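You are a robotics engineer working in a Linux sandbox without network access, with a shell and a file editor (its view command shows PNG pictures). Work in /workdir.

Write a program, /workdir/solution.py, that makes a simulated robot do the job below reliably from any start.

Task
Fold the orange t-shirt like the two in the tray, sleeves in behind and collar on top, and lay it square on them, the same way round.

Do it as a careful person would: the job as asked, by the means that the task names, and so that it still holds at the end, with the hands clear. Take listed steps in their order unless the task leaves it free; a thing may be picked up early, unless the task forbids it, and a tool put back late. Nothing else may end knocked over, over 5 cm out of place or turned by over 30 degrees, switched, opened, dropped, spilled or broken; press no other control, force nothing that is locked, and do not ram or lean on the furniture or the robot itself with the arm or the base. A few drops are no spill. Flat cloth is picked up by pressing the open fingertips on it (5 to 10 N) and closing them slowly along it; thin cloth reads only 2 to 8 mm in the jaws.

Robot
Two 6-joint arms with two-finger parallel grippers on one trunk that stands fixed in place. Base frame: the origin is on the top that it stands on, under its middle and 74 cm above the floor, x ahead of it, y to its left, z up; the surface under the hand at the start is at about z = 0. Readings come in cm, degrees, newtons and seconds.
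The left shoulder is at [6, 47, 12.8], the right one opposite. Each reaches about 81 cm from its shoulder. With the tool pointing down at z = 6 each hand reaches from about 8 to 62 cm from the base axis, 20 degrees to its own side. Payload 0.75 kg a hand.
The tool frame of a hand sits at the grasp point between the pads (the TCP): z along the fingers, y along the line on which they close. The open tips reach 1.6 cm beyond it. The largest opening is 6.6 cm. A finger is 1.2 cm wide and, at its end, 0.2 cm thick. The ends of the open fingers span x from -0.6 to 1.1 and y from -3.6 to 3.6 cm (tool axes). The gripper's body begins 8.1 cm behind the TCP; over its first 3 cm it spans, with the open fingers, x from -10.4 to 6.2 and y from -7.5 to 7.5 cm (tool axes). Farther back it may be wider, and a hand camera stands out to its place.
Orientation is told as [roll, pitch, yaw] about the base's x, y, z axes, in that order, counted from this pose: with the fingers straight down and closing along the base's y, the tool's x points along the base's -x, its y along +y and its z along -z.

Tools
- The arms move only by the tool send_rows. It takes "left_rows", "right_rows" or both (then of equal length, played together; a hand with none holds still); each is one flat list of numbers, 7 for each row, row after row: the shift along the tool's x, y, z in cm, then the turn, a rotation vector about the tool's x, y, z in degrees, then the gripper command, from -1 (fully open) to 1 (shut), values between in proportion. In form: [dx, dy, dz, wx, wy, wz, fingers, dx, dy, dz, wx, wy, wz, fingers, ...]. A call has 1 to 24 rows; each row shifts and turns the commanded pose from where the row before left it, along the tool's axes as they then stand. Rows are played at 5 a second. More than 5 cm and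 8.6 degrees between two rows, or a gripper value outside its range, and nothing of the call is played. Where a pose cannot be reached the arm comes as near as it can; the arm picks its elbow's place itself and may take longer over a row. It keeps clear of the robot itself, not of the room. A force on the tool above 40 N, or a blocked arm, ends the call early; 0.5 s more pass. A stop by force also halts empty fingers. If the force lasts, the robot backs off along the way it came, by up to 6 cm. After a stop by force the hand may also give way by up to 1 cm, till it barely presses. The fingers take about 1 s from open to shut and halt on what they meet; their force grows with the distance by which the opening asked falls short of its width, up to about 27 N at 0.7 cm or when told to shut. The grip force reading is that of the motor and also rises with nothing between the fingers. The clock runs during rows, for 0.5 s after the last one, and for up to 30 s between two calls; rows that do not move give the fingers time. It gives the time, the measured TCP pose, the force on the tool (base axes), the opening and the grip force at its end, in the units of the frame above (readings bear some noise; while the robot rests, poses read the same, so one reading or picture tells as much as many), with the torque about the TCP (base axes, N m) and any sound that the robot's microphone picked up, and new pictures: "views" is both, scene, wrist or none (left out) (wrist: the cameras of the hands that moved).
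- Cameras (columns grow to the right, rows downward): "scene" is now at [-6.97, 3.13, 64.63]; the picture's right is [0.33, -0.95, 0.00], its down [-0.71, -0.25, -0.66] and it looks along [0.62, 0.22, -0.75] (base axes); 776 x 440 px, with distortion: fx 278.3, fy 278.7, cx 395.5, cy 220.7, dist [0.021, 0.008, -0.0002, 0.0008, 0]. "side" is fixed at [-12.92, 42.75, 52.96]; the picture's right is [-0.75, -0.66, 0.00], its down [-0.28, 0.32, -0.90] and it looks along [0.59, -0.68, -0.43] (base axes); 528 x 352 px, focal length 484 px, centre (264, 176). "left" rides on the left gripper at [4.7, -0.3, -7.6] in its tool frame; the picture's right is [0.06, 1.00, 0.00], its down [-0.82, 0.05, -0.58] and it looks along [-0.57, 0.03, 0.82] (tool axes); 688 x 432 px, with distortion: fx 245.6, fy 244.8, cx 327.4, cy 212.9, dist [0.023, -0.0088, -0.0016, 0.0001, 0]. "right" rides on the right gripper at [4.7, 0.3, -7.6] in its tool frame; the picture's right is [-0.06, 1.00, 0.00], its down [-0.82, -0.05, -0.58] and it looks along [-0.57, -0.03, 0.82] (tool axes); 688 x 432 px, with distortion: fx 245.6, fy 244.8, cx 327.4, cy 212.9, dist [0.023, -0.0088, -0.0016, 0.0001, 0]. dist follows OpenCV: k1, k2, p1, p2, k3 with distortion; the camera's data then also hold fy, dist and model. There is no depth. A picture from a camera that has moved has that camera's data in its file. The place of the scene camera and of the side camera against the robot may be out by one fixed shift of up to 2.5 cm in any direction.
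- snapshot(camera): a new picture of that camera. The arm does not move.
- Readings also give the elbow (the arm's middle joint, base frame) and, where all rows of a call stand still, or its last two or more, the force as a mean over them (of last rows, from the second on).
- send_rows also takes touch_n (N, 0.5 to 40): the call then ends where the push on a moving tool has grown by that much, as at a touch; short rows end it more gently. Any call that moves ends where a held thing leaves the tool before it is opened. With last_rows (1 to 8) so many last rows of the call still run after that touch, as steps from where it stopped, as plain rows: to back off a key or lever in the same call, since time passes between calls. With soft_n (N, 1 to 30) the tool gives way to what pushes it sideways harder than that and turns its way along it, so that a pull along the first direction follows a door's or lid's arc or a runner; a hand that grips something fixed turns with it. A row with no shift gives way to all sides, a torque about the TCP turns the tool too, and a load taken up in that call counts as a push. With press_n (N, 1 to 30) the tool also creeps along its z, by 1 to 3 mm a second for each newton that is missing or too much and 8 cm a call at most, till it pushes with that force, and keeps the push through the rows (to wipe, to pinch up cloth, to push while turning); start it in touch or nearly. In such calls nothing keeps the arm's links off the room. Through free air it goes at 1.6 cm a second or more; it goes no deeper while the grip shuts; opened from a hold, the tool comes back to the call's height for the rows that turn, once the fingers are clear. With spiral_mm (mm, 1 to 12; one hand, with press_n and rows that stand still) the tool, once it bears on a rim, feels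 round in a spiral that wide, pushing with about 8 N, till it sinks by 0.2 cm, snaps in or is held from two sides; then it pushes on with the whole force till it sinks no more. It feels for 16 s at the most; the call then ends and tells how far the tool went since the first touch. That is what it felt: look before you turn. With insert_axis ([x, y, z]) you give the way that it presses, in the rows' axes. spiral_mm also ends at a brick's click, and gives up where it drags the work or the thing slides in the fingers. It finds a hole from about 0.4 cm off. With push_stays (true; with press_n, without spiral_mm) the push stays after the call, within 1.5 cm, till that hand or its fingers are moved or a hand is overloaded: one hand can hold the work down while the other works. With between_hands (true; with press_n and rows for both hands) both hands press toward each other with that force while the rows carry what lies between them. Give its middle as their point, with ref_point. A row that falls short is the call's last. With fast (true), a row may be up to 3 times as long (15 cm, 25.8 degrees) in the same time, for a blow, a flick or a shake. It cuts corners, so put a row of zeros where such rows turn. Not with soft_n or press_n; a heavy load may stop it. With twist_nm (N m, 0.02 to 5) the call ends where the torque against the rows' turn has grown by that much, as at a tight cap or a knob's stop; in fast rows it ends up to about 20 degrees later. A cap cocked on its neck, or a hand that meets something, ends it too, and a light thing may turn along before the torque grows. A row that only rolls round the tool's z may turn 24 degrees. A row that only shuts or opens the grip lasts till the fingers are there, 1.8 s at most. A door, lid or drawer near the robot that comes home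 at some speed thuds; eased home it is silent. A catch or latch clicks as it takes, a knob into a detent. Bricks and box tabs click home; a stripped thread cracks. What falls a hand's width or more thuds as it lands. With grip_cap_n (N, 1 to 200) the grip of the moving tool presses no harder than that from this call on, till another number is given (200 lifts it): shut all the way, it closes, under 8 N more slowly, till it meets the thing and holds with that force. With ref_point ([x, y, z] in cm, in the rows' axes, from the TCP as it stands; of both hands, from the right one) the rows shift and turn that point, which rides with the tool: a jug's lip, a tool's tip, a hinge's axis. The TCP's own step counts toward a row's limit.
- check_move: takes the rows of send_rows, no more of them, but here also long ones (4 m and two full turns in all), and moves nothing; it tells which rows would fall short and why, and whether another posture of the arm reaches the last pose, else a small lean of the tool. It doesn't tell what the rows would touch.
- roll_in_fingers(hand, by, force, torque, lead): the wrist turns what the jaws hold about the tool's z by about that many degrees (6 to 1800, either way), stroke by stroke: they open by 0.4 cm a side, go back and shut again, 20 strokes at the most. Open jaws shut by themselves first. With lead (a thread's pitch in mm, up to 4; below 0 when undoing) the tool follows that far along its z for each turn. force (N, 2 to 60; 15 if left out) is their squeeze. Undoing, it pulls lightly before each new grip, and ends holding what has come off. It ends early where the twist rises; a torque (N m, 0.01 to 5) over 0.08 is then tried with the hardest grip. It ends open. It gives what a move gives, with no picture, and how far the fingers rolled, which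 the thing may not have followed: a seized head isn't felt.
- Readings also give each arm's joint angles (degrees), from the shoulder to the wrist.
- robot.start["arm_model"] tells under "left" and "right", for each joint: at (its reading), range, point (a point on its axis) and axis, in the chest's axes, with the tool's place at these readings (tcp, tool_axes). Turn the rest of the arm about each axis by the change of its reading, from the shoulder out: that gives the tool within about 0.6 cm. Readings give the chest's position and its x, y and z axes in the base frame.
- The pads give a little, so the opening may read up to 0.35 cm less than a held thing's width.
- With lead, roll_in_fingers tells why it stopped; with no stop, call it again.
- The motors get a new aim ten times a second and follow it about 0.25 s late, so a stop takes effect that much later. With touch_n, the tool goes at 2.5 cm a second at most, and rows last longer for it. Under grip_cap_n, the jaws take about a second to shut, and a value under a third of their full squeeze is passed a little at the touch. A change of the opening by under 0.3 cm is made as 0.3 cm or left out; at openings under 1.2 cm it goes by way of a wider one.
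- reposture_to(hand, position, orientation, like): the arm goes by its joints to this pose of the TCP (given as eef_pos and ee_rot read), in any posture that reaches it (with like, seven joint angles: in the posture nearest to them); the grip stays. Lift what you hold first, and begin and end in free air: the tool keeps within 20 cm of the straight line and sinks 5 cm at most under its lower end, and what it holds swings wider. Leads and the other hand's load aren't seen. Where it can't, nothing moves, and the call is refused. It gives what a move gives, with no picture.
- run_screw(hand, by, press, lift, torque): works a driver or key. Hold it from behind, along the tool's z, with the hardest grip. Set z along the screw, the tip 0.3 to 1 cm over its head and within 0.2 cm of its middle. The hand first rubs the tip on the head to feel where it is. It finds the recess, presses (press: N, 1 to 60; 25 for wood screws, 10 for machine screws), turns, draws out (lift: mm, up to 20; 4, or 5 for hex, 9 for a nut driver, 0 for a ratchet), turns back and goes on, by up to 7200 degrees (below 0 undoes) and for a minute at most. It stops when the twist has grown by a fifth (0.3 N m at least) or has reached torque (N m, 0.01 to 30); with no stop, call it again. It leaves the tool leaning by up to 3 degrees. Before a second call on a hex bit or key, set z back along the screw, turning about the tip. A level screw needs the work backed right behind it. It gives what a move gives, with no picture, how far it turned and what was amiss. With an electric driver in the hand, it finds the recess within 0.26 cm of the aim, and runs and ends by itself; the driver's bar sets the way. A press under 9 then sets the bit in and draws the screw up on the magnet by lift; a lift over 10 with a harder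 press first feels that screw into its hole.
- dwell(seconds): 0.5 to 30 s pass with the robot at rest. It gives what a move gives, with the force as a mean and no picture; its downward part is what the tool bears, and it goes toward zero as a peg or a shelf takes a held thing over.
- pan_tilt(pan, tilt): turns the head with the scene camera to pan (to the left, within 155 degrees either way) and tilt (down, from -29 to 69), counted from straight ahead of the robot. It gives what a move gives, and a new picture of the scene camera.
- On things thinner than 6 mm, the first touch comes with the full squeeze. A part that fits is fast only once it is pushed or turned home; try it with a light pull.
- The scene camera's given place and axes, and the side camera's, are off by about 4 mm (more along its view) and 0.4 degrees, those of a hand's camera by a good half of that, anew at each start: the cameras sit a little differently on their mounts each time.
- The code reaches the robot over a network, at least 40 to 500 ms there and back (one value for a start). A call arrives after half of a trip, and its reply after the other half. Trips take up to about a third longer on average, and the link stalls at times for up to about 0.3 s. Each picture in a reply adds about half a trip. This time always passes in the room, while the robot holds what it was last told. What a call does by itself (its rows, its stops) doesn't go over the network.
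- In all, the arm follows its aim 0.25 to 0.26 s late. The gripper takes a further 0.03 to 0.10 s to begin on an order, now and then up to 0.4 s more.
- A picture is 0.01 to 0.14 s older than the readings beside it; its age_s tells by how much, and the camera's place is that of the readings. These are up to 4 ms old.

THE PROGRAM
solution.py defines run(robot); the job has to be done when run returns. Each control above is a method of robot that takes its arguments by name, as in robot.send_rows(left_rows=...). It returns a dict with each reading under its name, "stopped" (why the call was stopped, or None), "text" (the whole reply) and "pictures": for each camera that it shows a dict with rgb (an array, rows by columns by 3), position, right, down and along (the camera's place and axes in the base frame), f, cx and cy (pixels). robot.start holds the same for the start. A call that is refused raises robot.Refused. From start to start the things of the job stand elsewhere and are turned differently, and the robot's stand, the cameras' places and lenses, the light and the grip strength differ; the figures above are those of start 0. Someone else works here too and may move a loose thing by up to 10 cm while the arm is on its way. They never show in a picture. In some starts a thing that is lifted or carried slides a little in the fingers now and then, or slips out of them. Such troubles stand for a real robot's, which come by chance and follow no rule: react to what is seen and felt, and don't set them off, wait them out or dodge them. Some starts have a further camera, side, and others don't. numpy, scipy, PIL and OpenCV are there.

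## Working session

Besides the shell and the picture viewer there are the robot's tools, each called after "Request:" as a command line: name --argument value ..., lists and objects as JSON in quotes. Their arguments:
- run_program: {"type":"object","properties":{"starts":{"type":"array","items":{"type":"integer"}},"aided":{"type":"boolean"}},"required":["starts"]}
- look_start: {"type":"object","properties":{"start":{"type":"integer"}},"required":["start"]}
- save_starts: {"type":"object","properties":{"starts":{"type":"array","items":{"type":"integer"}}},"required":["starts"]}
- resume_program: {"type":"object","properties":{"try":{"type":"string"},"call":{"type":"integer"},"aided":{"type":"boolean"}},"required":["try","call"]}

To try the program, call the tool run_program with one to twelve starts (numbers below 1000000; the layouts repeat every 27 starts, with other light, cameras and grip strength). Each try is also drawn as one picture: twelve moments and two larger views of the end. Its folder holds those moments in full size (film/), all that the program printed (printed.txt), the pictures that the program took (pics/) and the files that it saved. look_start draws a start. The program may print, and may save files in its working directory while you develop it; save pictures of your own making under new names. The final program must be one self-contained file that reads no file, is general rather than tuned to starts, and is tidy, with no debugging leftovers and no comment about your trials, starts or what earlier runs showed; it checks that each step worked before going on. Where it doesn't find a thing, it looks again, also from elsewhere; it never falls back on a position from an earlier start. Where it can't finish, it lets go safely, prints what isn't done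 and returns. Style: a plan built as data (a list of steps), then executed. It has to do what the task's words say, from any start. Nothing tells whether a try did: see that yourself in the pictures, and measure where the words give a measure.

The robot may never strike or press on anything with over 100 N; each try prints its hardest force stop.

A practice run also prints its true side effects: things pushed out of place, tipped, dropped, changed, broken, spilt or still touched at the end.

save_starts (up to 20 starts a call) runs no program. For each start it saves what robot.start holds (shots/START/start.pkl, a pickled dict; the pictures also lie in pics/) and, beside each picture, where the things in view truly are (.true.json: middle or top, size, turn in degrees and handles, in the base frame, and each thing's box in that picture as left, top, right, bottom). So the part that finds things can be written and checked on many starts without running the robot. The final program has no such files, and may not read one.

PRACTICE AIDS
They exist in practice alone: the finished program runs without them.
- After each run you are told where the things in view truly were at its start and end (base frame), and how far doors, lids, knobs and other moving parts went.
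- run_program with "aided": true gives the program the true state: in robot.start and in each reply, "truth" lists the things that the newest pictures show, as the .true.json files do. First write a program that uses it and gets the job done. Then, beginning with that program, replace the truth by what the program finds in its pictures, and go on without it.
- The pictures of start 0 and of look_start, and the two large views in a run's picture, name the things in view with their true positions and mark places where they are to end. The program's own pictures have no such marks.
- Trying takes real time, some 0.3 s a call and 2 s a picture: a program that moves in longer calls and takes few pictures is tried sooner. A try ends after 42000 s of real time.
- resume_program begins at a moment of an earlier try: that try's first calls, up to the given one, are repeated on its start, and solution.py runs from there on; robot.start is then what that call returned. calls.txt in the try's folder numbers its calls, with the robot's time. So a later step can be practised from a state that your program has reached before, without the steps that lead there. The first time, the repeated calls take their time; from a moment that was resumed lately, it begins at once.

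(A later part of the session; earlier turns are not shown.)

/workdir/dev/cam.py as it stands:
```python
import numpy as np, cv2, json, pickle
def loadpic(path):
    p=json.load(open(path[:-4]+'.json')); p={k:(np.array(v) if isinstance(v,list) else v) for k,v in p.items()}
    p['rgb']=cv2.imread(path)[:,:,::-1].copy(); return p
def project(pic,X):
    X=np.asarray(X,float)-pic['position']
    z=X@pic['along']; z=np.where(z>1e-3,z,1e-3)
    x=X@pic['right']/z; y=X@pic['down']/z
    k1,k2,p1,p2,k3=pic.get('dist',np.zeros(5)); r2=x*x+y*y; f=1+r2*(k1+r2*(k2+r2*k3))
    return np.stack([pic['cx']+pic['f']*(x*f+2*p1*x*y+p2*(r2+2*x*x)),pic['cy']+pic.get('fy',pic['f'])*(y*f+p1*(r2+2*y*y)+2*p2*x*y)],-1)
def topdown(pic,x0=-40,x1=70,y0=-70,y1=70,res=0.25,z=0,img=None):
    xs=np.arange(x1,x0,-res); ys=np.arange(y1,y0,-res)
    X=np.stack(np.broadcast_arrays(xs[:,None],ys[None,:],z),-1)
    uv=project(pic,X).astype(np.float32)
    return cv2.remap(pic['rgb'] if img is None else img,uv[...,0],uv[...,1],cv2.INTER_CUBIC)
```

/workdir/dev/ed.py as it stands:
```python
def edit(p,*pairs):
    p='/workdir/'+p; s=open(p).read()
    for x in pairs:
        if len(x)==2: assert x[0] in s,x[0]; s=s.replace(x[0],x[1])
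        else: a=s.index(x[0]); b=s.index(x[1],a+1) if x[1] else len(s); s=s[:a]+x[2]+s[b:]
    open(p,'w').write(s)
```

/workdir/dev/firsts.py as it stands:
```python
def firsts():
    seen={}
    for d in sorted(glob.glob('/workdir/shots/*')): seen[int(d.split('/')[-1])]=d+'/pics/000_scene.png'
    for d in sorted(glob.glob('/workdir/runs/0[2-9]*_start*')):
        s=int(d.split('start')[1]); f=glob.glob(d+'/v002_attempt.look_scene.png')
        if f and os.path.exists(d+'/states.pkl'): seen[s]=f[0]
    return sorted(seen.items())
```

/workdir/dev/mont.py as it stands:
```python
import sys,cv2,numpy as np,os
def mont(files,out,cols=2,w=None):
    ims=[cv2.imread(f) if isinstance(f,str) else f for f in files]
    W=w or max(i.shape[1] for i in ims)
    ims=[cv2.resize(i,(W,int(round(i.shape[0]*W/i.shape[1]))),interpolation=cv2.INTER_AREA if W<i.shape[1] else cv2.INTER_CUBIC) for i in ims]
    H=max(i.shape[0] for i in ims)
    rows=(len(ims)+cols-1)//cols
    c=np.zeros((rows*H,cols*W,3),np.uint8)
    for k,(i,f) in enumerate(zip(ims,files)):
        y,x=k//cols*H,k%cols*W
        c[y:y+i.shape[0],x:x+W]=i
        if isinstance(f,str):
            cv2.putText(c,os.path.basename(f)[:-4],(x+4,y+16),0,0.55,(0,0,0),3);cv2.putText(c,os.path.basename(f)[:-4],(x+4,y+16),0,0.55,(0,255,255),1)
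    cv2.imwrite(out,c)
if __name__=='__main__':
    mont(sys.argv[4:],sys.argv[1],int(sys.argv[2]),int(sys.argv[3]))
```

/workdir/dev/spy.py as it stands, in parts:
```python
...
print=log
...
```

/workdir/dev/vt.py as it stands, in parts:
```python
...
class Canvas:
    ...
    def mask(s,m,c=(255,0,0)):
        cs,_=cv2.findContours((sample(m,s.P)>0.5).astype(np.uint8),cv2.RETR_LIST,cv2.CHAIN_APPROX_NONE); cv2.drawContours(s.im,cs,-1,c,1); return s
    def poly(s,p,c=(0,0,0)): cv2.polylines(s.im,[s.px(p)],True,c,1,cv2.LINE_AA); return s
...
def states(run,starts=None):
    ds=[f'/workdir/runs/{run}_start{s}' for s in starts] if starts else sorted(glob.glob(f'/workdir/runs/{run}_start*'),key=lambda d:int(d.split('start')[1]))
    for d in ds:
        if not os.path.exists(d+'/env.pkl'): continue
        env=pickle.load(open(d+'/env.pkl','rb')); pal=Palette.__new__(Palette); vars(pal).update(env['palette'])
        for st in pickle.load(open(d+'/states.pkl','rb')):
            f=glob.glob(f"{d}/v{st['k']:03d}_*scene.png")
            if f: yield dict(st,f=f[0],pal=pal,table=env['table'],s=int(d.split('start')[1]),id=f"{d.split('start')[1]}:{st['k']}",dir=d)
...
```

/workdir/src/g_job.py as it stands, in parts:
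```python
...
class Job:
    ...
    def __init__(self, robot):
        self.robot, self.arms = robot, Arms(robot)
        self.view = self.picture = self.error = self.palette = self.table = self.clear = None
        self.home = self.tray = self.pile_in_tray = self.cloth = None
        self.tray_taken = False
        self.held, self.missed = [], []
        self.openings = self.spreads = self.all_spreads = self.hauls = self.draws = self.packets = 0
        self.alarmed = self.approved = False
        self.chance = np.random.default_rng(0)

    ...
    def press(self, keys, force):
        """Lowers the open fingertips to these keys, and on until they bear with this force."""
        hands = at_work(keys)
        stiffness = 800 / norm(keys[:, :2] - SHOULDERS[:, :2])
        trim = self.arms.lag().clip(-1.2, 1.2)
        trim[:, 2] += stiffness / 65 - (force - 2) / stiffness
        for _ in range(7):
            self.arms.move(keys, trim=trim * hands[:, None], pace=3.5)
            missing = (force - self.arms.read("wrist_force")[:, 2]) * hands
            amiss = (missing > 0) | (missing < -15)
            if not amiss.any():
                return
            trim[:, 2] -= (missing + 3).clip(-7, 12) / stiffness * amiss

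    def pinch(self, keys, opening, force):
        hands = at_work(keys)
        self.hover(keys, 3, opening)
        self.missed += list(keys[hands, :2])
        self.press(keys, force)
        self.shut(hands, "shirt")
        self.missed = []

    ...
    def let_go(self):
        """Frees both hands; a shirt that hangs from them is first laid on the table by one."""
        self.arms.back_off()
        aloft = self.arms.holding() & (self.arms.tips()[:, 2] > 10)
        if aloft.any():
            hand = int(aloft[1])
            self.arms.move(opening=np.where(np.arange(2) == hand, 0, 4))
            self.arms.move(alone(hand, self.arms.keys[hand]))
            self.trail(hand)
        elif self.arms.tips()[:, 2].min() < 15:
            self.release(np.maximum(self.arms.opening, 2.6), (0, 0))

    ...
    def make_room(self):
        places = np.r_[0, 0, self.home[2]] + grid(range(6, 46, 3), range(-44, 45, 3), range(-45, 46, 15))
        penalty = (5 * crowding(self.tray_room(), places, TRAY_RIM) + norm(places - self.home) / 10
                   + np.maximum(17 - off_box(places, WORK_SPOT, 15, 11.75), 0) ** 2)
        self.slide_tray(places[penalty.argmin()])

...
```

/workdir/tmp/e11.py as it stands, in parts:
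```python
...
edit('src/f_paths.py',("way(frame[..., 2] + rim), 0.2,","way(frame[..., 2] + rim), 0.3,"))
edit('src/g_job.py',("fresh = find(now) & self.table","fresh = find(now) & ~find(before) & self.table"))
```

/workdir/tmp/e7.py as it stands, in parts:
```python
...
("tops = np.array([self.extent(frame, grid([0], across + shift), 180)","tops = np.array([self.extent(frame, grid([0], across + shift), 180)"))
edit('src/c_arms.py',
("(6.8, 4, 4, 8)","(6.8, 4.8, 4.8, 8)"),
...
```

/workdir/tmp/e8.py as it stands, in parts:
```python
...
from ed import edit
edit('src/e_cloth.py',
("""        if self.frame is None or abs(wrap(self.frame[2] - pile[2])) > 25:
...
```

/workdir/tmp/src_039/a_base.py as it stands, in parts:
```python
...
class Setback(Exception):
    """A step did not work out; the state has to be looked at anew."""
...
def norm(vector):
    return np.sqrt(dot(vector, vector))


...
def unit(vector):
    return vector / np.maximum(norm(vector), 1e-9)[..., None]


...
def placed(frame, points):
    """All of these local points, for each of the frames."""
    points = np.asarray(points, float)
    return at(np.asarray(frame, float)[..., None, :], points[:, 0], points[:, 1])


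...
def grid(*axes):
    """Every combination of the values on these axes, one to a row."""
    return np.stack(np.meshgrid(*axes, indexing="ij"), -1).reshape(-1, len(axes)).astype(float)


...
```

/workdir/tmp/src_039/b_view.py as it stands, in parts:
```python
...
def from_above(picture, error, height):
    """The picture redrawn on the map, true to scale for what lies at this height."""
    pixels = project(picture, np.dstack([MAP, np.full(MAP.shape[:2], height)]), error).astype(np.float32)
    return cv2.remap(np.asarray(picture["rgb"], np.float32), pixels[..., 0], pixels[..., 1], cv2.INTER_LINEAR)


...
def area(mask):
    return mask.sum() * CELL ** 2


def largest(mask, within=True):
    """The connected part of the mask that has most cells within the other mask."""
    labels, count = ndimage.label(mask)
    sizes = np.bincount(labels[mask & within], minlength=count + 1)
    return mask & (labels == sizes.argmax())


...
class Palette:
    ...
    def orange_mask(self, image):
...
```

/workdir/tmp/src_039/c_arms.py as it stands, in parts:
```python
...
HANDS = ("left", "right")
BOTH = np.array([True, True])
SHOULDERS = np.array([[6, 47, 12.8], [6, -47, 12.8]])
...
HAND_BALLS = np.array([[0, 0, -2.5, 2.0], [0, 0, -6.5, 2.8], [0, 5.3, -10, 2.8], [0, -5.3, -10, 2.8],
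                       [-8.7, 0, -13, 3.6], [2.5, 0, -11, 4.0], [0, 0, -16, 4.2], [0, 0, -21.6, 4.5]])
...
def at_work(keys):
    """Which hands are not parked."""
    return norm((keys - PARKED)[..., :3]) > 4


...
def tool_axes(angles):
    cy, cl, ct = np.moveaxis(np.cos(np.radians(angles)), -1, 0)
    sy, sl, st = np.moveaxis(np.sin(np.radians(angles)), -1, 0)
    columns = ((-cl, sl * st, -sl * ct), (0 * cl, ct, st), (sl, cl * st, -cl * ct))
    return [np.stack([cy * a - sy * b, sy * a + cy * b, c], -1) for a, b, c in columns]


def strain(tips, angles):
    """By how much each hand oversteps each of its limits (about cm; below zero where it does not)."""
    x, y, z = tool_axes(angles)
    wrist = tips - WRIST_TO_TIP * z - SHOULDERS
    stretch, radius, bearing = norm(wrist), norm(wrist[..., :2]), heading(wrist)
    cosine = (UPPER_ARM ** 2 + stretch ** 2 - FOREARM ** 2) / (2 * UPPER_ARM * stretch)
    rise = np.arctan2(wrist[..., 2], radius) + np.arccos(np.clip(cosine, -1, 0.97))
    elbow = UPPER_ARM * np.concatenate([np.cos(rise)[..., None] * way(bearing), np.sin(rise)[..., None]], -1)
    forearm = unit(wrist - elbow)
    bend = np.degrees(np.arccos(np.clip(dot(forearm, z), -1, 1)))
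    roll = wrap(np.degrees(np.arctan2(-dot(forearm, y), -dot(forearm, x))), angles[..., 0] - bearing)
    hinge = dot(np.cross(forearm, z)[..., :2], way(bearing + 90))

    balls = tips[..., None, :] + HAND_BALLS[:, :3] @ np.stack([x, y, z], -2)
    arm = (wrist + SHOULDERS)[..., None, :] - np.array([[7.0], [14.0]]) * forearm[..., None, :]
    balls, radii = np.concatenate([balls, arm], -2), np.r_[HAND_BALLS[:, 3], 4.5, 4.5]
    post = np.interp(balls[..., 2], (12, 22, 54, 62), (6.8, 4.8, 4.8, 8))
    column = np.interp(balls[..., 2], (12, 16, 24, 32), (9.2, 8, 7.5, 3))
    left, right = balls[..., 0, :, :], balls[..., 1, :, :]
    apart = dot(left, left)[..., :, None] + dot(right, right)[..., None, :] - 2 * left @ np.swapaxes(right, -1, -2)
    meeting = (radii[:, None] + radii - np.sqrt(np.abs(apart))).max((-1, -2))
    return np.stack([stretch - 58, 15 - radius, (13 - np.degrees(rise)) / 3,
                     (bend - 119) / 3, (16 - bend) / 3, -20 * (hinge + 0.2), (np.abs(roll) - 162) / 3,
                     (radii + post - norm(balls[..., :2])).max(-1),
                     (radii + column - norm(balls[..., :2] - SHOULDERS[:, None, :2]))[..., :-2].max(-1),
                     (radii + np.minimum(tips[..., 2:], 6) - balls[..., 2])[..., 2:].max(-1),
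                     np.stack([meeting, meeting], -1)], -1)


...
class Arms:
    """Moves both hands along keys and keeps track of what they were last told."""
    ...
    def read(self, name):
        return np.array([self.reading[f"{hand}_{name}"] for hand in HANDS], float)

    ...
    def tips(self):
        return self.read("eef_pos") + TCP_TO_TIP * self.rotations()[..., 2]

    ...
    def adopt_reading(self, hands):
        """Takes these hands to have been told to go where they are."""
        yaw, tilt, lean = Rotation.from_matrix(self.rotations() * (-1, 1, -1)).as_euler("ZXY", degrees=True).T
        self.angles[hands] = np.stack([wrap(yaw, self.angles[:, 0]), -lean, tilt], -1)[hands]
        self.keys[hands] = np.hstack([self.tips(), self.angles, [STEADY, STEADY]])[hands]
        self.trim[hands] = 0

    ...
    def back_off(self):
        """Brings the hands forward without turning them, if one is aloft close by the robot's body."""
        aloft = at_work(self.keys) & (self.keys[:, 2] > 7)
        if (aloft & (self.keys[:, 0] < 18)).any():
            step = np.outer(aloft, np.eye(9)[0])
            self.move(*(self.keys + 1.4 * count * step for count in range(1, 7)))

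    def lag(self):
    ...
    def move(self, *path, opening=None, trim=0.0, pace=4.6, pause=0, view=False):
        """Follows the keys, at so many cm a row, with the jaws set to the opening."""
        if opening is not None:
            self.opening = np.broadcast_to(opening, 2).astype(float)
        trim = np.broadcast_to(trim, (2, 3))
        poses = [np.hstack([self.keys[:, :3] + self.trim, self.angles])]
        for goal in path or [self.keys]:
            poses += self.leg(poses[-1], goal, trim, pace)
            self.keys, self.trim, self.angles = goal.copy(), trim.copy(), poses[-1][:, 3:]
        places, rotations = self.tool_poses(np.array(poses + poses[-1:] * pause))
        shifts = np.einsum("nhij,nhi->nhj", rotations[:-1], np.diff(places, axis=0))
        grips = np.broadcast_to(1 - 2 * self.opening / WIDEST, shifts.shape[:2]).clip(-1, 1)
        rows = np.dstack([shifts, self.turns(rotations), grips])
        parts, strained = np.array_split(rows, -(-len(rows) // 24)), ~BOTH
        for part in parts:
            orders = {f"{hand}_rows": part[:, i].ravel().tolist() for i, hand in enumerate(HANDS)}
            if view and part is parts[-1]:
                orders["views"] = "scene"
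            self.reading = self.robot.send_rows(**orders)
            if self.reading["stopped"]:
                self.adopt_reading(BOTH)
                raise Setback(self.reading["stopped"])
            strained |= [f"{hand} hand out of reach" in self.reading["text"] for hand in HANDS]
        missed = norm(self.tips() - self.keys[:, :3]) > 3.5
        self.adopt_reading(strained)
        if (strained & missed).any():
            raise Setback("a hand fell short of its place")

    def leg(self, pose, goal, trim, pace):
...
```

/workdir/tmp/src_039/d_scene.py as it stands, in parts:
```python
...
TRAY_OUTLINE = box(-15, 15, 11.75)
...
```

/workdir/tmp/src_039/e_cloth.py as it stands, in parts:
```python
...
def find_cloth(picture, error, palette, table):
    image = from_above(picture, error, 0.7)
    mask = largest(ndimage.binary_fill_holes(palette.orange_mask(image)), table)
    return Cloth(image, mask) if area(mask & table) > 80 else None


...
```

```bash
cd /workdir; for r in 028 029 030 031 032 033 034 035 036 037 038 039 040 041 042; do grep -H "short by" runs/${r}_start*/log.txt 2>/dev/null | sed 's/runs\///; s/log.txt://; s/out of reach, approached as far as the arm can//; s/!! None//' | cut -c1-300; done | tail -50; python3 - <<'E'
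import pickle
rec=pickle.load(open('/workdir/runs/042_start138/rec.pkl','rb'))
for k,tag,r in rec:
    if k in (116,): print(r['text'][:900]); print([x for x in r])
E
```

```text
033_start67/81 hang_by_two.pinch t=192.5 |l 8.7,-8.5,0.0 F5 w4.05 |r 20.7,-43.2,4.4 F4 w3.94  right hand : row 1 (row 1: the arm would meet the robot's body; short by 4.4 cm and 0.0 degrees)
033_start80/83 fold_sides.inspect_packet t=229.8 |l 27.4,-6.7,21.9 F-3 w6.61 |r 12.0,-37.0,20.6 F-4 w6.61 !! stopped in row 9 (right hand): the arm was blocked (arm near the robot's body); the commanded pose is now the measured one right hand : row 9 (row 9: the arm would meet the robot's body; shor
038_start100/167 open_out.hang_by_two t=462.0 |l 6.6,14.3,1.8 F4 w0.36 |r 6.8,-30.6,1.8 F4 w0.38  right hand : row 22 (row 22: the arm would meet the robot's body; short by 0.6 cm and 1.0 degrees)
038_start101/26 spread.hang_by_two t=87.5 |l 26.4,-5.6,25.1 F-3 w0.24 |r 9.0,-10.3,25.3 F-2 w0.43  left hand : row 9 (row 9: the arm is stretched; short by 1.4 cm and 5.0 degrees)
038_start101/27 spread.hang_by_two t=88.5 |l 26.3,-5.6,25.0 F-0 w0.24 |r 9.1,-10.2,25.6 F1 w0.43  left hand : row 1 (row 1: the arm is stretched; short by 0.3 cm and 8.0 degrees)
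038_start101/30 let_go.trail t=96.5 |r 7.2,-18.1,34.4 F-5 w0.41  right hand : row 6 (row 6: joint 5 at its end (1 is at the shoulder); short by 0.5 cm and 2.0 degrees)
038_start107/45 draw_tray.slide_tray t=127.2 |r 13.6,-28.5,0.6 F12 w0.5  right hand : row 14 (row 14: the arm would meet the robot's body; short by 1.3 cm and 4.0 degrees)
038_start111/33 hang_by_two.release t=103.1 |l -1.1,8.2,7.4 F-5 w3.0 |r 8.1,-25.7,9.5 F-5 w3.0  left hand : row 4 (row 4: the arm would meet the robot's body; short by 0.6 cm and 1.0 degrees)
038_start111/60 fold_half.release t=189.7 |l 20.4,1.9,10.4 F-5 w2.17 |r -2.9,-12.9,7.9 F-5 w2.17  right hand : row 4 (row 4: the arm would meet the robot's body; short by 1.2 cm and 1.0 degrees)
038_start111/82 lay_square.lay_square t=246.7 |l 15.6,33.6,27.5 F6 w0.46 |r 10.1,20.7,27.9 F1 w0.68  right hand : row 9 (row 9: the arm would meet the robot's body; short by 1.8 cm and 8.0 degrees)
038_start111/84 attempt.let_go t=250.5 |l 28.8,37.3,37.5 F-8 w4.07 |r 9.4,20.8,26.7 F-1 w0.68  right hand : row 10 (row 10: the arm would meet the robot's body; short by 0.2 cm and 7.0 degrees)
038_start111/85 let_go.trail t=251.7 |l 28.9,37.3,37.5 F-6 w4.07 |r 9.4,20.8,26.7 F-1 w0.68  right hand : row 1 (row 1: the arm would meet the robot's body; short by 2.4 cm and 6.0 degrees)
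038_start111/88 let_go.trail t=254.8 |l 28.9,37.3,37.5 F-7 w4.07 |r 9.4,20.8,26.7 F-1 w0.68  right hand : row 1 (row 1: the arm would meet the robot's body; short by 2.3 cm and 7.0 degrees)
038_start111/89 fold_sides.pinch t=256.6 |l 28.8,35.2,36.6 F8 w4.56 |r 9.5,20.7,26.9 F-1 w6.42  right hand : row 1 (row 1: the arm would meet the robot's body; short by 1.7 cm and 8.0 degrees)
038_start111/90 look.park t=257.7 |l 28.5,35.8,37.3 F-8 w4.56 |r 9.5,20.7,26.9 F-1 w6.42  right hand : row 1 (row 1: the arm would meet the robot's body; short by 0.7 cm and 8.0 degrees)
038_start111/91 look.park t=258.8 |l 28.5,35.9,37.3 F-8 w4.56 |r 9.5,20.7,26.9 F-1 w6.42  right hand : row 1 (row 1: the arm would meet the robot's body; short by 0.8 cm and 8.0 degrees)
038_start111/92 fold_sides.pinch t=260.3 |l 28.2,33.9,36.8 F5 w4.56 |r 9.5,20.7,26.9 F-0 w6.42  right hand : row 1 (row 1: the arm would meet the robot's body; short by 1.8 cm and 8.0 degrees)
038_start111/93 look.park t=261.5 |l 28.1,34.6,37.1 F-7 w4.56 |r 9.5,20.7,26.9 F-0 w6.42  right hand : row 1 (row 1: the arm would meet the robot's body; short by 0.8 cm and 8.0 degrees)
038_start111/94 look.park t=262.6 |l 28.1,34.6,37.1 F-8 w4.56 |r 9.5,20.7,26.9 F-1 w6.42  right hand : row 1 (row 1: the arm would meet the robot's body; short by 0.8 cm and 8.0 degrees)
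038_start111/95 fold_sides.pinch t=264.0 |l 27.9,32.6,36.2 F6 w4.56 |r 9.5,20.7,26.9 F-1 w6.42  right hand : row 1 (row 1: the arm would meet the robot's body; short by 1.9 cm and 8.0 degrees)
038_start111/96 look.park t=265.1 |l 27.7,33.1,36.7 F-8 w4.56 |r 9.5,20.7,26.9 F-1 w6.42  right hand : row 1 (row 1: the arm would meet the robot's body; short by 0.9 cm and 8.0 degrees)
038_start111/97 look.park t=266.4 |l 27.8,33.1,36.8 F-8 w4.56 |r 9.5,20.7,26.9 F-0 w6.42  right hand : row 1 (row 1: the arm would meet the robot's body; short by 0.8 cm and 8.0 degrees)
038_start111/98 fold_sides.pinch t=267.8 |l 27.4,31.4,36.6 F4 w4.56 |r 9.5,20.7,26.9 F-2 w6.42  right hand : row 1 (row 1: the arm would meet the robot's body; short by 1.9 cm and 8.0 degrees)
038_start111/99 look.park t=269.0 |l 27.4,31.9,36.8 F-8 w4.56 |r 9.5,20.7,26.9 F-2 w6.42  right hand : row 1 (row 1: the arm would meet the robot's body; short by 0.9 cm and 8.0 degrees)
038_start111/100 look.park t=270.2 |l 27.4,31.9,36.8 F-8 w4.56 |r 9.5,20.7,26.9 F-0 w6.42  right hand : row 1 (row 1: the arm would meet the robot's body; short by 0.8 cm and 8.0 degrees)
038_start111/101 return_tray.slide_tray t=272.4 cpu=0.6 |l 27.3,31.5,36.8 F5 w2.74 |r 9.5,20.7,26.9 F-2 w2.81  right hand : row 1 (row 1: the arm would meet the robot's body; short by 0.8 cm and 8.0 degrees)
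038_start111/102 look.park t=273.6 |l 27.4,32.0,36.8 F-8 w2.74 |r 9.5,20.7,26.9 F-2 w2.81  right hand : row 1 (row 1: the arm would meet the robot's body; short by 0.8 cm and 8.0 degrees)
038_start111/103 look.park t=274.7 |l 27.4,32.0,36.8 F-9 w2.74 |r 9.5,20.7,26.9 F-2 w2.81  right hand : row 1 (row 1: the arm would meet the robot's body; short by 0.8 cm and 8.0 degrees)
038_start111/104 return_tray.slide_tray t=276.3 |l 27.2,31.6,36.8 F2 w2.74 |r 9.5,20.7,26.9 F-2 w2.81  right hand : row 1 (row 1: the arm would meet the robot's body; short by 0.9 cm and 8.0 degrees)
038_start111/105 look.park t=277.4 |l 27.4,32.0,36.9 F-9 w2.74 |r 9.5,20.7,26.9 F-2 w2.81  right hand : row 1 (row 1: the arm would meet the robot's body; short by 0.8 cm and 8.0 degrees)
038_start111/106 look.park t=278.5 |l 27.4,32.0,36.9 F-8 w2.74 |r 9.5,20.7,26.9 F-2 w2.81  right hand : row 1 (row 1: the arm would meet the robot's body; short by 0.8 cm and 8.0 degrees)
038_start111/107 return_tray.slide_tray t=280.1 |l 27.3,31.7,36.8 F6 w2.74 |r 9.5,20.7,26.9 F-2 w2.81  right hand : row 1 (row 1: the arm would meet the robot's body; short by 0.7 cm and 8.0 degrees)
038_start111/108 look.park t=281.2 |l 27.6,32.1,36.8 F-8 w2.74 |r 9.5,20.7,26.9 F-1 w2.81  right hand : row 1 (row 1: the arm would meet the robot's body; short by 0.7 cm and 8.0 degrees)
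038_start111/109 look.park t=282.4 |l 27.6,32.1,36.8 F-8 w2.74 |r 9.5,20.7,26.9 F-2 w2.81  right hand : row 1 (row 1: the arm would meet the robot's body; short by 0.9 cm and 8.0 degrees)
038_start111/110 return_tray.slide_tray t=283.9 |l 27.4,31.7,36.8 F6 w2.74 |r 9.5,20.7,26.9 F-2 w2.81  right hand : row 1 (row 1: the arm would meet the robot's body; short by 0.8 cm and 8.0 degrees)
038_start111/111 look.park t=285.2 |l 27.6,32.2,36.8 F-8 w2.74 |r 9.5,20.7,26.9 F-1 w2.81  right hand : row 1 (row 1: the arm would meet the robot's body; short by 0.8 cm and 8.0 degrees)
038_start111/112 look.park t=286.3 |l 27.6,32.2,36.8 F-8 w2.74 |r 9.5,20.7,26.9 F-1 w2.81  right hand : row 1 (row 1: the arm would meet the robot's body; short by 0.9 cm and 8.0 degrees)
038_start111/113 return_tray.slide_tray t=288.2 cpu=0.7 |l 27.4,31.7,36.7 F5 w2.74 |r 9.5,20.7,26.9 F-2 w2.81  right hand : row 1 (row 1: the arm would meet the robot's body; short by 0.9 cm and 8.0 degrees)
038_start111/114 look.park t=289.4 |l 27.5,32.2,36.8 F-8 w2.74 |r 9.5,20.7,26.9 F-2 w2.81  right hand : row 1 (row 1: the arm would meet the robot's body; short by 0.8 cm and 8.0 degrees)
038_start111/115 look.park t=290.5 |l 27.6,32.1,36.9 F-8 w2.74 |r 9.5,20.7,26.9 F-2 w2.81  right hand : row 1 (row 1: the arm would meet the robot's body; short by 0.8 cm and 8.0 degrees)
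038_start111/116 return_tray.slide_tray t=292.3 cpu=0.7 |l 27.4,31.7,36.9 F4 w2.74 |r 9.5,20.7,26.9 F-2 w2.81  right hand : row 1 (row 1: the arm would meet the robot's body; short by 0.8 cm and 8.0 degrees)
038_start111/117 look.park t=293.6 |l 27.7,32.1,36.8 F-8 w2.74 |r 9.5,20.7,26.9 F-2 w2.81  right hand : row 1 (row 1: the arm would meet the robot's body; short by 0.7 cm and 8.0 degrees)
038_start111/118 look.park t=294.8 |l 27.7,32.1,36.9 F-9 w2.74 |r 9.5,20.7,26.9 F-3 w2.81  right hand : row 1 (row 1: the arm would meet the robot's body; short by 0.8 cm and 8.0 degrees)
042_start134/90 draw_tray.slide_tray t=240.8 |r 8.2,-27.7,0.6 F9 w0.38  right hand : row 13 (row 13: the arm would meet the robot's body; short by 2.9 cm and 8.0 degrees)
042_start134/121 make_room.slide_tray t=307.2 |r 8.0,-28.3,1.0 F8 w0.32  right hand : row 1 (row 1: the arm would meet the robot's body; short by 0.8 cm and 3.0 degrees)
042_start138/39 hang_by_two.release t=110.1 |l -1.1,7.8,2.5 F2 w3.04 |r 17.7,-24.6,1.1 F-4 w2.99  left hand : row 1 (row 1: the arm can't take that pose from this posture; short by 0.0 cm and 3.0 degrees)
042_start138/113 hang_by_two.release t=357.9 |l 15.7,27.6,9.5 F-4 w2.99 |r -4.6,-8.6,5.2 F-5 w3.02  right hand : row 4 (row 4: the arm would meet the robot's body; short by 3.8 cm and 2.0 degrees)
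042_start138/116 let_go.release t=361.9 |l 23.9,27.5,10.6 F-5 w2.99 |r -4.6,-8.6,5.2 F-5 w3.02  right hand : row 1 (row 1: the arm would meet the robot's body; short by 1.0 cm and 0.0 degrees)
042_start138/118 let_go.release t=363.8 |l 23.9,27.4,11.5 F-6 w2.99 |r -4.6,-8.6,5.2 F-7 w3.02  right hand : row 1 (row 1: the arm would meet the robot's body; short by 1.0 cm and 0.0 degrees)
042_start93/130 pinch.hover t=393.1 cpu=1.8 |l 48.5,7.8,14.0 F1 w4.0 |r 31.1,6.5,16.0 F3 w3.98 !! stopped in row 21 (right hand): the force on the tool passed its limit at 40 N (the readings are from after the stop) (hand on the other arm); the commanded pose is now the measured one left hand : row 
time_s: 361.9
left_eef_pos: [23.56, 27.91, 12.16]
left_ee_rot: [17.1, -6.9, -122.4]
left_wrist_force: [-0.9, 1.4, -4.7]
left_torque: [-0.08, -0.14, 0.02]
left_gripper_width: 2.99
left_grasp_force: 0.0
left_joint angles: [45.3, -26.7, 0.0, 138.6, 3.4, 50.0, -77.8]
left_elbow: [0.31, 52.8, 42.3]
right_eef_pos: [-5.42, -8.74, 6.55]
right_ee_rot: [-28.6, -17.3, 71.6]
right_wrist_force: [0.4, -0.1, -5.2]
right_torque: [0.1, 0.11, 0.11]
right_gripper_width: 3.02
right_grasp_force: 0.0
right_joint angles: [121.3, 21.8, 0.0, 98.5, -31.6, 75.3, 66.7]
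right_elbow: [-2.69, -32.8, 38.49]
right hand out of reach, approached as far as the arm can: row 1 (row 1: the arm would meet the robot's body; short by 1.0 cm and 0.0 degrees)
left joints allow a turn about the tool's z of: [90.0, -250.0]
right joints allow a turn about the tool's z of: [0.0, -240.0]
chest position: [-0.01, -0.01, 12.8]
chest axes:
['stopped', 'text', 'time_s', 'left_eef_pos', 'left_ee_rot', 'left_wrist_force', 'left_torque', 'left_gripper_width', 'left_grasp_force', 'left_joint angles', 'left_elbow', 'right_eef_pos', 'right_ee_rot', 'right_wrist_force', 'right_torque', 'right_gripper_width', 'right_grasp_force', 'right_joint angles', 'right_elbow', 'right hand out of reach, approached as far as the arm can', "left joints allow a turn about the tool's z of", "right joints allow a turn about the tool's z of", 'chest position', 'chest axes', 'head pan, tilt', 'truth']
```

```bash
cd /workdir; cat > tmp/jam.py <<'E'
exec(open('/workdir/dev/vt.py').read())
np.set_printoptions(precision=1,suppress=True,linewidth=200)
for d in sorted(glob.glob('/workdir/runs/0[2-4]*')):
    if not os.path.exists(d+'/rec.pkl'): continue
    try: rec=pickle.load(open(d+'/rec.pkl','rb'))
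    except Exception: continue
    last=None
    for k,tag,r in rec:
        for h in (0,1):
            t=[l for l in r['text'].split('\n') if l.startswith(HANDS[h]+' hand out of reach') and 'body' in l]
            if not t: continue
            class R: start=r
            a=Arms(R); tips=a.tips()
            if last is not None and norm(last-tips[h])<1: continue
            last=tips[h]
            x,y,z=tool_axes(a.angles); balls = tips[..., None, :] + HAND_BALLS[:, :3] @ np.stack([x, y, z], -2)
            s=strain(tips,a.angles)[h]
            b=balls[h]; i=(norm(b[:,:2])-HAND_BALLS[:,3]).argmin(); j=(norm(b[:,:2]-SHOULDERS[h,:2])-HAND_BALLS[:,3]).argmin()
            print(os.path.basename(d),k,tag,HANDS[h],tips[h],a.angles[h],'post %.1f col %.1f rad %.1f'%(s[7],s[8],s[1]),'| ball',i,b[i],'| col',j,b[j],t[0][-28:])
E
python3 tmp/jam.py
```

```text
025_start12 11 trail_out.pinch right [ 6.9 -2.3  4.6] [ 25.6 -20.5   0.4] post 1.6 col -30.5 rad -33.5 | ball 5 [ 8.3 -1.7 15.7] | col 3 [12.4 -5.6 13.9] t by 1.0 cm and 1.0 degrees)
025_start7 65 fold_half.release left [10.1 -8.4  1.3] [-39.6  15.1  17.9] post 5.7 col -40.3 rad -41.9 | ball 5 [ 4.  -7.4 10.8] | col 2 [ 9.4 -5.2 12.1] t by 0.4 cm and 7.0 degrees)
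028_start17 57 fold_half.release left [ 11.8 -18.6   8.9] [-47.3  38.8  16.4] post 7.2 col -47.9 rad -44.3 | ball 7 [ -0.9 -11.9  25.1] | col 7 [ -0.9 -11.9  25.1] t by 0.2 cm and 7.0 degrees)
028_start23 38 fold_half.release left [ 10.1 -16.7   2.5] [-33.7  28.5  -1. ] post 5.1 col -44.6 rad -42.9 | ball 7 [  1.7 -10.7  21.5] | col 7 [  1.7 -10.7  21.5] t by 0.3 cm and 7.0 degrees)
028_start37 8 open_out.hang_by_two left [-16.9   5.9  38.3] [-90.6  27.4  -8.2] post -6.9 col -29.6 rad -22.1 | ball 4 [-14.7   4.1  53.7] | col 7 [-14.   15.8  57.3] t by 2.3 cm and 5.0 degrees)
028_start37 43 fold_half.release left [ 10.6 -16.2   1.3] [-33.2  27.1  -0.1] post 4.8 col -44.4 rad -42.9 | ball 7 [  2.4 -10.8  20.6] | col 7 [  2.4 -10.8  20.6] t by 0.3 cm and 7.0 degrees)
028_start39 87 hang_by_two.pinch left [6.7 4.7 2.7] [-64.5  43.5  -0.6] post 0.8 col -17.0 rad -14.3 | ball 4 [ 5.7  7.2 18.1] | col 7 [ 0.4 18.2 18.3] t by 2.3 cm and 0.0 degrees)
032_start64 19 hang_by_two.release left [8.8 2.3 1.1] [-94.5  24.   10.7] post 3.8 col -23.4 rad -20.6 | ball 4 [ 5.7 -0.1 16.2] | col 7 [ 5.8 11.4 20.5] t by 0.5 cm and 4.0 degrees)
032_start64 40 fold_half.release left [ 11.  -15.6   3.8] [-44.3  29.    6.3] post 5.5 col -44.6 rad -41.9 | ball 7 [ 2.1 -9.7 22.6] | col 7 [ 2.1 -9.7 22.6] t by 0.3 cm and 3.0 degrees)
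033_start57 11 hang_by_two.pinch right [  5.6 -31.8   0.7] [82.5  0.7 -0.4] post -14.2 col 0.6 rad 0.0 | ball 4 [  6.6 -23.3  13.8] | col 5 [  5.1 -34.4  11.7] t by 0.7 cm and 0.0 degrees)
033_start67 38 open_out.hang_by_two right [ 22.8 -42.9   2.5] [106.9  18.  -11.9] post -34.5 col 1.1 rad -0.1 | ball 4 [ 18.6 -39.7  17.2] | col 2 [ 16.9 -47.9  10.7] t by 1.7 cm and 4.0 degrees)
033_start67 40 hang_by_two.release right [ 21.7 -43.    2.5] [107.4  20.4 -10. ] post -34.9 col 1.7 rad -0.1 | ball 4 [ 18.  -40.3  17.5] | col 2 [ 16.2 -48.4  10.8] t by 0.6 cm and 1.0 degrees)
033_start67 50 open_out.hang_by_two right [ 20.5 -42.6   2.3] [107.7  19.7  -6.4] post -33.9 col 2.5 rad 0.1 | ball 4 [ 17.7 -39.5  17.3] | col 2 [ 15.5 -47.7  11. ] t by 1.4 cm and 4.0 degrees)
033_start67 56 hang_by_two.pinch right [ 20.3 -43.3   8.6] [109.8   9.8   1.2] post -33.1 col 0.6 rad -0.9 | ball 4 [ 18.4 -37.2  22.9] | col 2 [ 16.  -46.6  18.5] t by 1.0 cm and 0.0 degrees)
033_start67 61 hang_by_two.pinch right [ 21.3 -43.2   3.7] [108.9   9.5  -1.2] post -32.5 col 1.0 rad -1.0 | ball 4 [ 18.9 -37.2  18. ] | col 2 [ 16.6 -46.6  13.5] t by 3.8 cm and 0.0 degrees)
033_start67 65 hang_by_two.pinch right [ 20.7 -43.2   4.7] [109.5  10.    0. ] post -32.7 col 1.0 rad -0.9 | ball 4 [ 18.6 -37.3  19. ] | col 2 [ 16.3 -46.6  14.5] t by 1.8 cm and 0.0 degrees)
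033_start80 83 fold_sides.inspect_packet right [ 12.  -37.   20.6] [114.7  49.5   4.6] post -34.0 col 3.3 rad 0.4 | ball 0 [ 13.  -38.7  22.2] | col 2 [ 10.9 -45.9  27.5] t by 0.9 cm and 0.0 degrees)
038_start100 167 open_out.hang_by_two right [  6.8 -30.6   1.8] [ 88.8   6.1 -19.2] post -13.6 col 0.1 rad -0.5 | ball 4 [  2.4 -23.3  14.9] | col 5 [  3.2 -34.2  11.9] t by 0.6 cm and 1.0 degrees)
038_start107 45 draw_tray.slide_tray right [ 13.6 -28.5   0.6] [145.8   1.3 -10.4] post -16.2 col -1.2 rad -1.1 | ball 4 [  5.4 -25.7  13.5] | col 2 [  9.9 -34.4   9.4] t by 1.3 cm and 4.0 degrees)
038_start111 33 hang_by_two.release left [-1.1  8.2  7.4] [-77.7  23.4  24.9] post 0.6 col -23.2 rad -21.4 | ball 4 [-6.8  4.1 21.4] | col 5 [-6.3 13.9 15.7] t by 0.6 cm and 1.0 degrees)
038_start111 60 fold_half.release right [ -2.9 -12.9   7.9] [ 32.2  28.5 -34. ] post 0.8 col -24.0 rad -29.2 | ball 4 [-6.3 -4.8 20.8] | col 3 [ -7.2 -15.   18.1] t by 1.2 cm and 1.0 degrees)
038_start111 82 lay_square.lay_square right [10.1 20.7 27.9] [52.2 80.8  3.5] post 5.7 col -43.6 rad -36.5 | ball 7 [-2.8  3.7 31.4] | col 7 [-2.8  3.7 31.4] t by 1.8 cm and 8.0 degrees)
038_start111 84 attempt.let_go right [ 9.4 20.8 26.7] [54.1 82.9  3.5] post 5.4 col -42.2 rad -36.2 | ball 7 [-3.1  3.4 29.3] | col 7 [-3.1  3.4 29.3] t by 0.2 cm and 7.0 degrees)
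042_start134 90 draw_tray.slide_tray right [  8.2 -27.7   0.6] [140.9  -0.   -9.8] post -13.9 col -2.1 rad -1.4 | ball 4 [  0.1 -24.   13.5] | col 2 [  3.8 -33.1   9.6] t by 2.9 cm and 8.0 degrees)
042_start138 113 hang_by_two.release right [-4.6 -8.6  5.2] [ 62.4  19.5 -27.2] post -0.1 col -26.4 rad -27.5 | ball 4 [-8.9 -2.  18.7] | col 3 [ -5.8 -11.7  16. ] t by 3.8 cm and 2.0 degrees)
```

```bash
cd /workdir; cat > tmp/l3.py <<'E'
exec(open('/workdir/dev/vt.py').read())
ims=[]
for st in list(states('042',[138]))[:4]:
    c=Canvas(from_above(loadpic(st['f']),st['error'],0.7),-25,74,-60,60,4,st['id']).mask(st['table']).poly(placed(st['tray'],TRAY_OUTLINE))
    ims.append(c.im); print(st['tray'],st['home'])
mont(ims,'/workdir/tmp/m.png',4)
E
python3 tmp/l3.py; cat dev/hauls.py; cat dev/look0.py
```

```text
[ 27.73493142   7.7701218  -57.46842112] [ 27.73493142   7.7701218  -57.46842112]
[  6.71854556  18.42720036 -28.53869597] [ 27.73493142   7.7701218  -57.46842112]
[  6.69386623  18.43027957 -28.61303164] [ 27.73493142   7.7701218  -57.46842112]
[  6.58093104  18.47274179 -28.62281962] [ 27.73493142   7.7701218  -57.46842112]
exec(open('/workdir/dev/vt.py').read())
np.set_printoptions(precision=1,suppress=True,sign=' ',floatmode='fixed',linewidth=200)
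def tips(r):
    return np.array([np.array(r[h+'_eef_pos'])-1.6*Rotation.from_euler('xyz',r[h+'_ee_rot'],degrees=True).as_matrix()[:,2] for h in HANDS])
fr=lambda t,n:np.r_[t[n]['centre'][:2],t[n]['yaw']-90]
def rel(t):
    T=fr(t,'ironing tray'); return np.array([np.r_[local(T,fr(t,n)[:2]),wrap(fr(t,n)[2]-T[2])] for n in ('folded green t-shirt','folded blue t-shirt')])
for st in states(sys.argv[1]):
    if st['act'] in('draw_tray','return_tray','make_room'):
        rec=[x for x in pickle.load(open(st['dir']+'/rec.pkl','rb')) if st['k0']<x[0]<=st['k'] and 'shut' in x[1]]
        if rec:
            tp=tips(rec[0][2]); h=tp[:,2].argmin(); T=fr(prev['truth'],'ironing tray'); T2=fr(st['truth'],'ironing tray')
            print(f"{st['id']:7s}",st['act'][:4],'P' if st.get('on_pile') else ' ',h,'grip',local(T,tp[h,:2]),'before',rel(prev['truth'])[0,:2],'green d',(rel(st['truth'])-rel(prev['truth']))[0],'blue d',(rel(st['truth'])-rel(prev['truth']))[1,:2],'seen err',local(T2,st['tray'][:2]),'home',T2-st['home'] if st['act']=='return_tray' else '')
    prev=st
# the first look on all known starts, against the truth
exec(open('/workdir/dev/vt.py').read()); exec(open('/workdir/dev/firsts.py').read())
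np.set_printoptions(precision=1,suppress=True)
def truth(s):
    out={}
    for k in [s]+list(range(s%27,400,27)):
        for f in glob.glob(f'/workdir/shots/{k}/pics/*.true.json'):
            j=json.load(open(f)); j=j if isinstance(j,list) else j.get('things',j)
            for t in j: out.setdefault(t['name'],t)
    return out
ims=[];n=0;B=[]
for s,f in firsts():
    p=loadpic(f); e=find_camera_error(p); t=truth(s); why=''
    if 'folded green t-shirt' not in t: continue
    n+=1; g=t['folded green t-shirt']; P=np.r_[g['centre'][:2],g['yaw']-90]; tol=1.5
    if e is None:
        if 'runs' in f: why='noerr '
        e=Z3; tol=4.5
    pile=find_pile(p,e); tray=None
    if pile is None: why+='nopile'
    else:
        tray=find_tray(p,e,pile,3.2)
        if norm(pile[:2]-P[:2])>tol or abs(wrap(pile[2]-P[2]))>4: why+=f'pile {pile-P}'
        if tray is None: why+='notray'
    im=from_above(p,e,0.7); pal=Palette(im); m=pal.orange_mask(im); c=None
    if tray is not None:
        c=find_cloth(p,e,pal,find_table(p,e,tray))
        if c is None: why+='nocloth'
        elif not 200<c.area<400: why+=f'area {c.area:.0f}'
    w=(norm(MAP-(25,0))<25)&(im.max(-1)>110); B.append((np.percentile(im[w][:,1],75),s))
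    if why:
        cv=Canvas(im,-10,62,-42,58,2.6,f'{s} {why}').mask(m).mask(green_mask(im),(0,0,255)); ims.append(cv.im)
print(n,len(ims),[(s,s%27,int(b)) for b,s in sorted(B)[::-1][:20]],sorted(B)[:4]); mont(ims,'/workdir/tmp/m.png',7)
```

View /workdir/tmp/m.png

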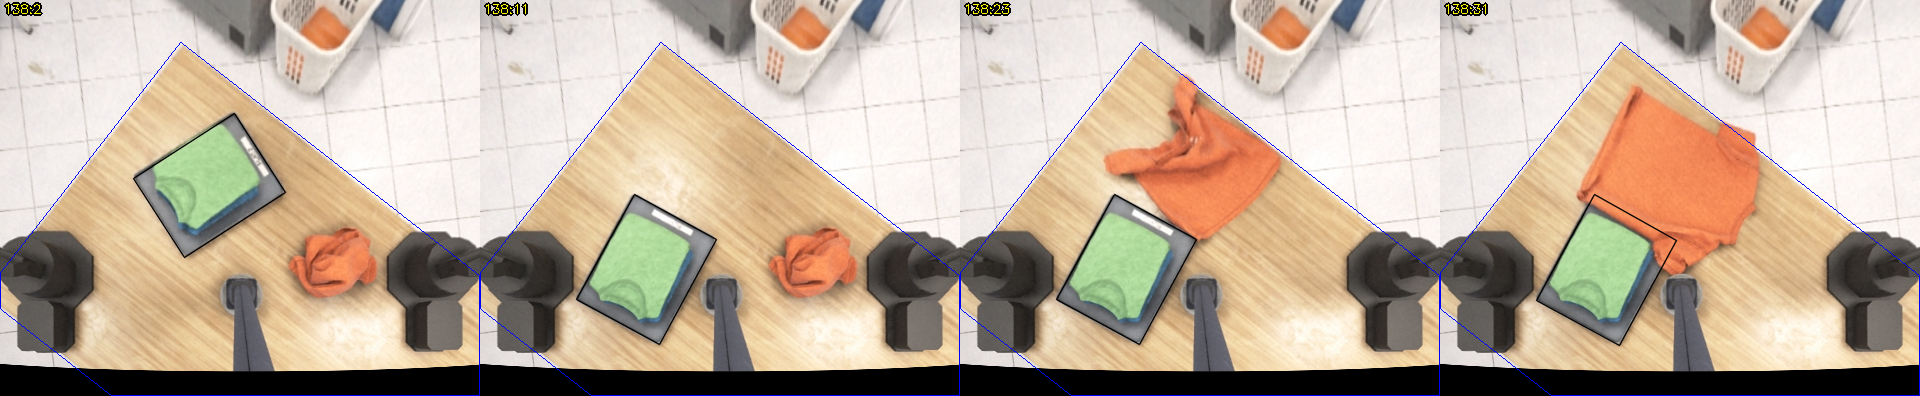

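```bash
cd /workdir; cat dev/ed.py; cat > tmp/e1.py <<'E'
exec(open('/workdir/dev/ed.py').read())
edit('src/c_arms.py',
("""        parts, strained = np.array_split(rows, -(-len(rows) // 24)), ~BOTH
""","""        parts = np.array_split(rows, -(-len(rows) // 24))
"""),
("""            if self.reading["stopped"]:
                self.adopt_reading(BOTH)
                raise Setback(self.reading["stopped"])
            strained |= [f"{hand} hand out of reach" in self.reading["text"] for hand in HANDS]
        missed = norm(self.tips() - self.keys[:, :3]) > 3.5
        self.adopt_reading(strained)
        if (strained & missed).any():
            raise Setback("a hand fell short of its place")
""","""            if self.reading["stopped"] or "hand out of reach" in self.reading["text"]:
                missed = norm(self.tips() - self.keys[:, :3])
                self.adopt_reading(at_work(self.keys) | (missed > 1.3))
                if self.reading["stopped"] or missed.max() > 3.5 or part is not parts[-1]:
                    raise Setback(self.reading["stopped"] or "a hand fell short of its place")
"""),
('''        """Brings the hands forward without turning them, if one is aloft close by the robot's body."""
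        aloft = at_work(self.keys) & (self.keys[:, 2] > 7)
        if (aloft & (self.keys[:, 0] < 18)).any():
            step = np.outer(aloft, np.eye(9)[0])
            self.move(*(self.keys + 1.4 * count * step for count in range(1, 7)))
''','''        """Shifts the hands away from the camera's post without turning them, if an arm has come up against it."""
        lines = np.linspace(SHOULDERS, self.keys[:, :3], 30).reshape(-1, 3)[:, :2]
        nearest = lines[norm(lines).argmin()]
        if norm(nearest) < 18 and "robot's body" in self.reading["text"]:
            step = np.outer(at_work(self.keys), np.r_[unit(nearest), 0.2, np.zeros(6)])
            self.move(*(self.keys + 1.4 * count * step for count in range(1, 6)))
'''),
("""    post = np.interp(balls[..., 2], (12, 22, 54, 62), (6.8, 4.8, 4.8, 8))
""","""    post = np.interp(balls[..., 2], (12, 22, 54, 62), (7.8, 5.8, 5.8, 9))
"""),
("(radii + post - norm(balls[..., :2])).max(-1)","(radii + post - norm(balls[..., :2] + (1, 0))).max(-1)"),
("15 - radius","16.5 - radius"),
)
edit('src/g_job.py',
("trim[:, 2] += stiffness / 65 - (force - 2) / stiffness","trim[:, 2] += (stiffness / 32) ** 2 - (force - 2) / stiffness"),
("self.arms.move(keys, trim=trim * hands[:, None], pace=3.5)","self.arms.move(keys, trim=trim * hands[:, None], pace=1.8)"),
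("""        self.arms.back_off()
""","""        self.cloth = None
        self.arms.back_off()
"""),
("grid(range(6, 46, 3), range(-44, 45, 3), range(-45, 46, 15))","grid(range(0, 46, 3), range(-45, 46, 3), range(-60, 61, 10))"),
)
edit('src/e_cloth.py',
("""    image = from_above(picture, error, 0.7)
    mask = largest(ndimage.binary_fill_holes(palette.orange_mask(image)), table)
    return""","""    \"\"\"The shirt on the table; a heap hides some of the top behind it, which is not taken for cloth.\"\"\"
    image = from_above(picture, error, 0.7)
    mask = largest(ndimage.binary_fill_holes(palette.orange_mask(image)), table)
    if area(mask) < 400:
        mask &= ndimage.binary_fill_holes(palette.orange_mask(from_above(picture, error, 3)))
    return"""))
E
python3 tmp/e1.py; grep -n "stopped\b" src/*.py; for r in 034 035 036 037 038 039 040 041 042; do grep -H -B1 "has no hold" runs/${r}_start*/log.txt 2>/dev/null | grep -v Setback | grep -v "^--" | sed 's/runs\///; s/log.txt-//' | cut -c1-150; done; cat runs/0{34,38,42}_start*/log.txt | grep -c "pinch.shut"
```

```text
def edit(p,*pairs):
    p='/workdir/'+p; s=open(p).read()
    for x in pairs:
        if len(x)==2: assert x[0] in s,x[0]; s=s.replace(x[0],x[1])
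        else: a=s.index(x[0]); b=s.index(x[1],a+1) if x[1] else len(s); s=s[:a]+x[2]+s[b:]
    open(p,'w').write(s)
src/c_arms.py:189:            if self.reading["stopped"] or "hand out of reach" in self.reading["text"]:
src/c_arms.py:192:                if self.reading["stopped"] or missed.max() > 3.5 or part is not parts[-1]:
src/c_arms.py:193:                    raise Setback(self.reading["stopped"] or "a hand fell short of its place")
034_start94/7 pinch.shut t=14.4 |l 29.2,-11.6,0.2 F7 w0.48 |r 44.0,-18.3,0.2 F17 w0.0
038_start106/114 pinch.shut t=304.9 |l 22.8,2.2,0.6 F11 w0.0 |r 31.7,-23.9,0.5 F15 w0.32
038_start121/7 open_out.hang_by_two t=17.4 |l 49.0,6.8,50.3 F-10 w0.53 |r 57.2,-19.9,48.5 F5 w0.09
042_start134/15 pinch.shut t=38.4 |l 8.5,17.8,0.5 F14 w0.8 |r 18.1,7.0,0.3 F6 w0.0
042_start134/23 pinch.shut t=53.5 |l 19.5,24.3,0.8 F16 w0.0 |r 16.5,9.6,0.9 F11 w0.56
042_start134/145 pinch.shut t=360.8 |l 40.0,18.4,0.6 F17 w0.0 |r 31.2,-1.9,0.4 F13 w0.35
042_start93/14 pinch.shut t=44.9 |l 3.9,9.1,0.1 F9 w0.0 |r 25.0,-10.9,0.4 F15 w0.42
042_start93/32 pinch.shut t=98.8 |l 3.9,9.2,0.3 F5 w0.0 |r 13.7,-15.1,0.4 F15 w0.36
042_start93/38 pinch.shut t=114.5 |l 6.7,7.5,0.3 F12 w0.0 |r 19.6,-14.1,0.4 F19 w0.32
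042_start93/126 pinch.shut t=379.5 |l 4.1,8.9,0.1 F7 w0.0 |r 31.5,-17.5,0.4 F9 w0.41
278
```

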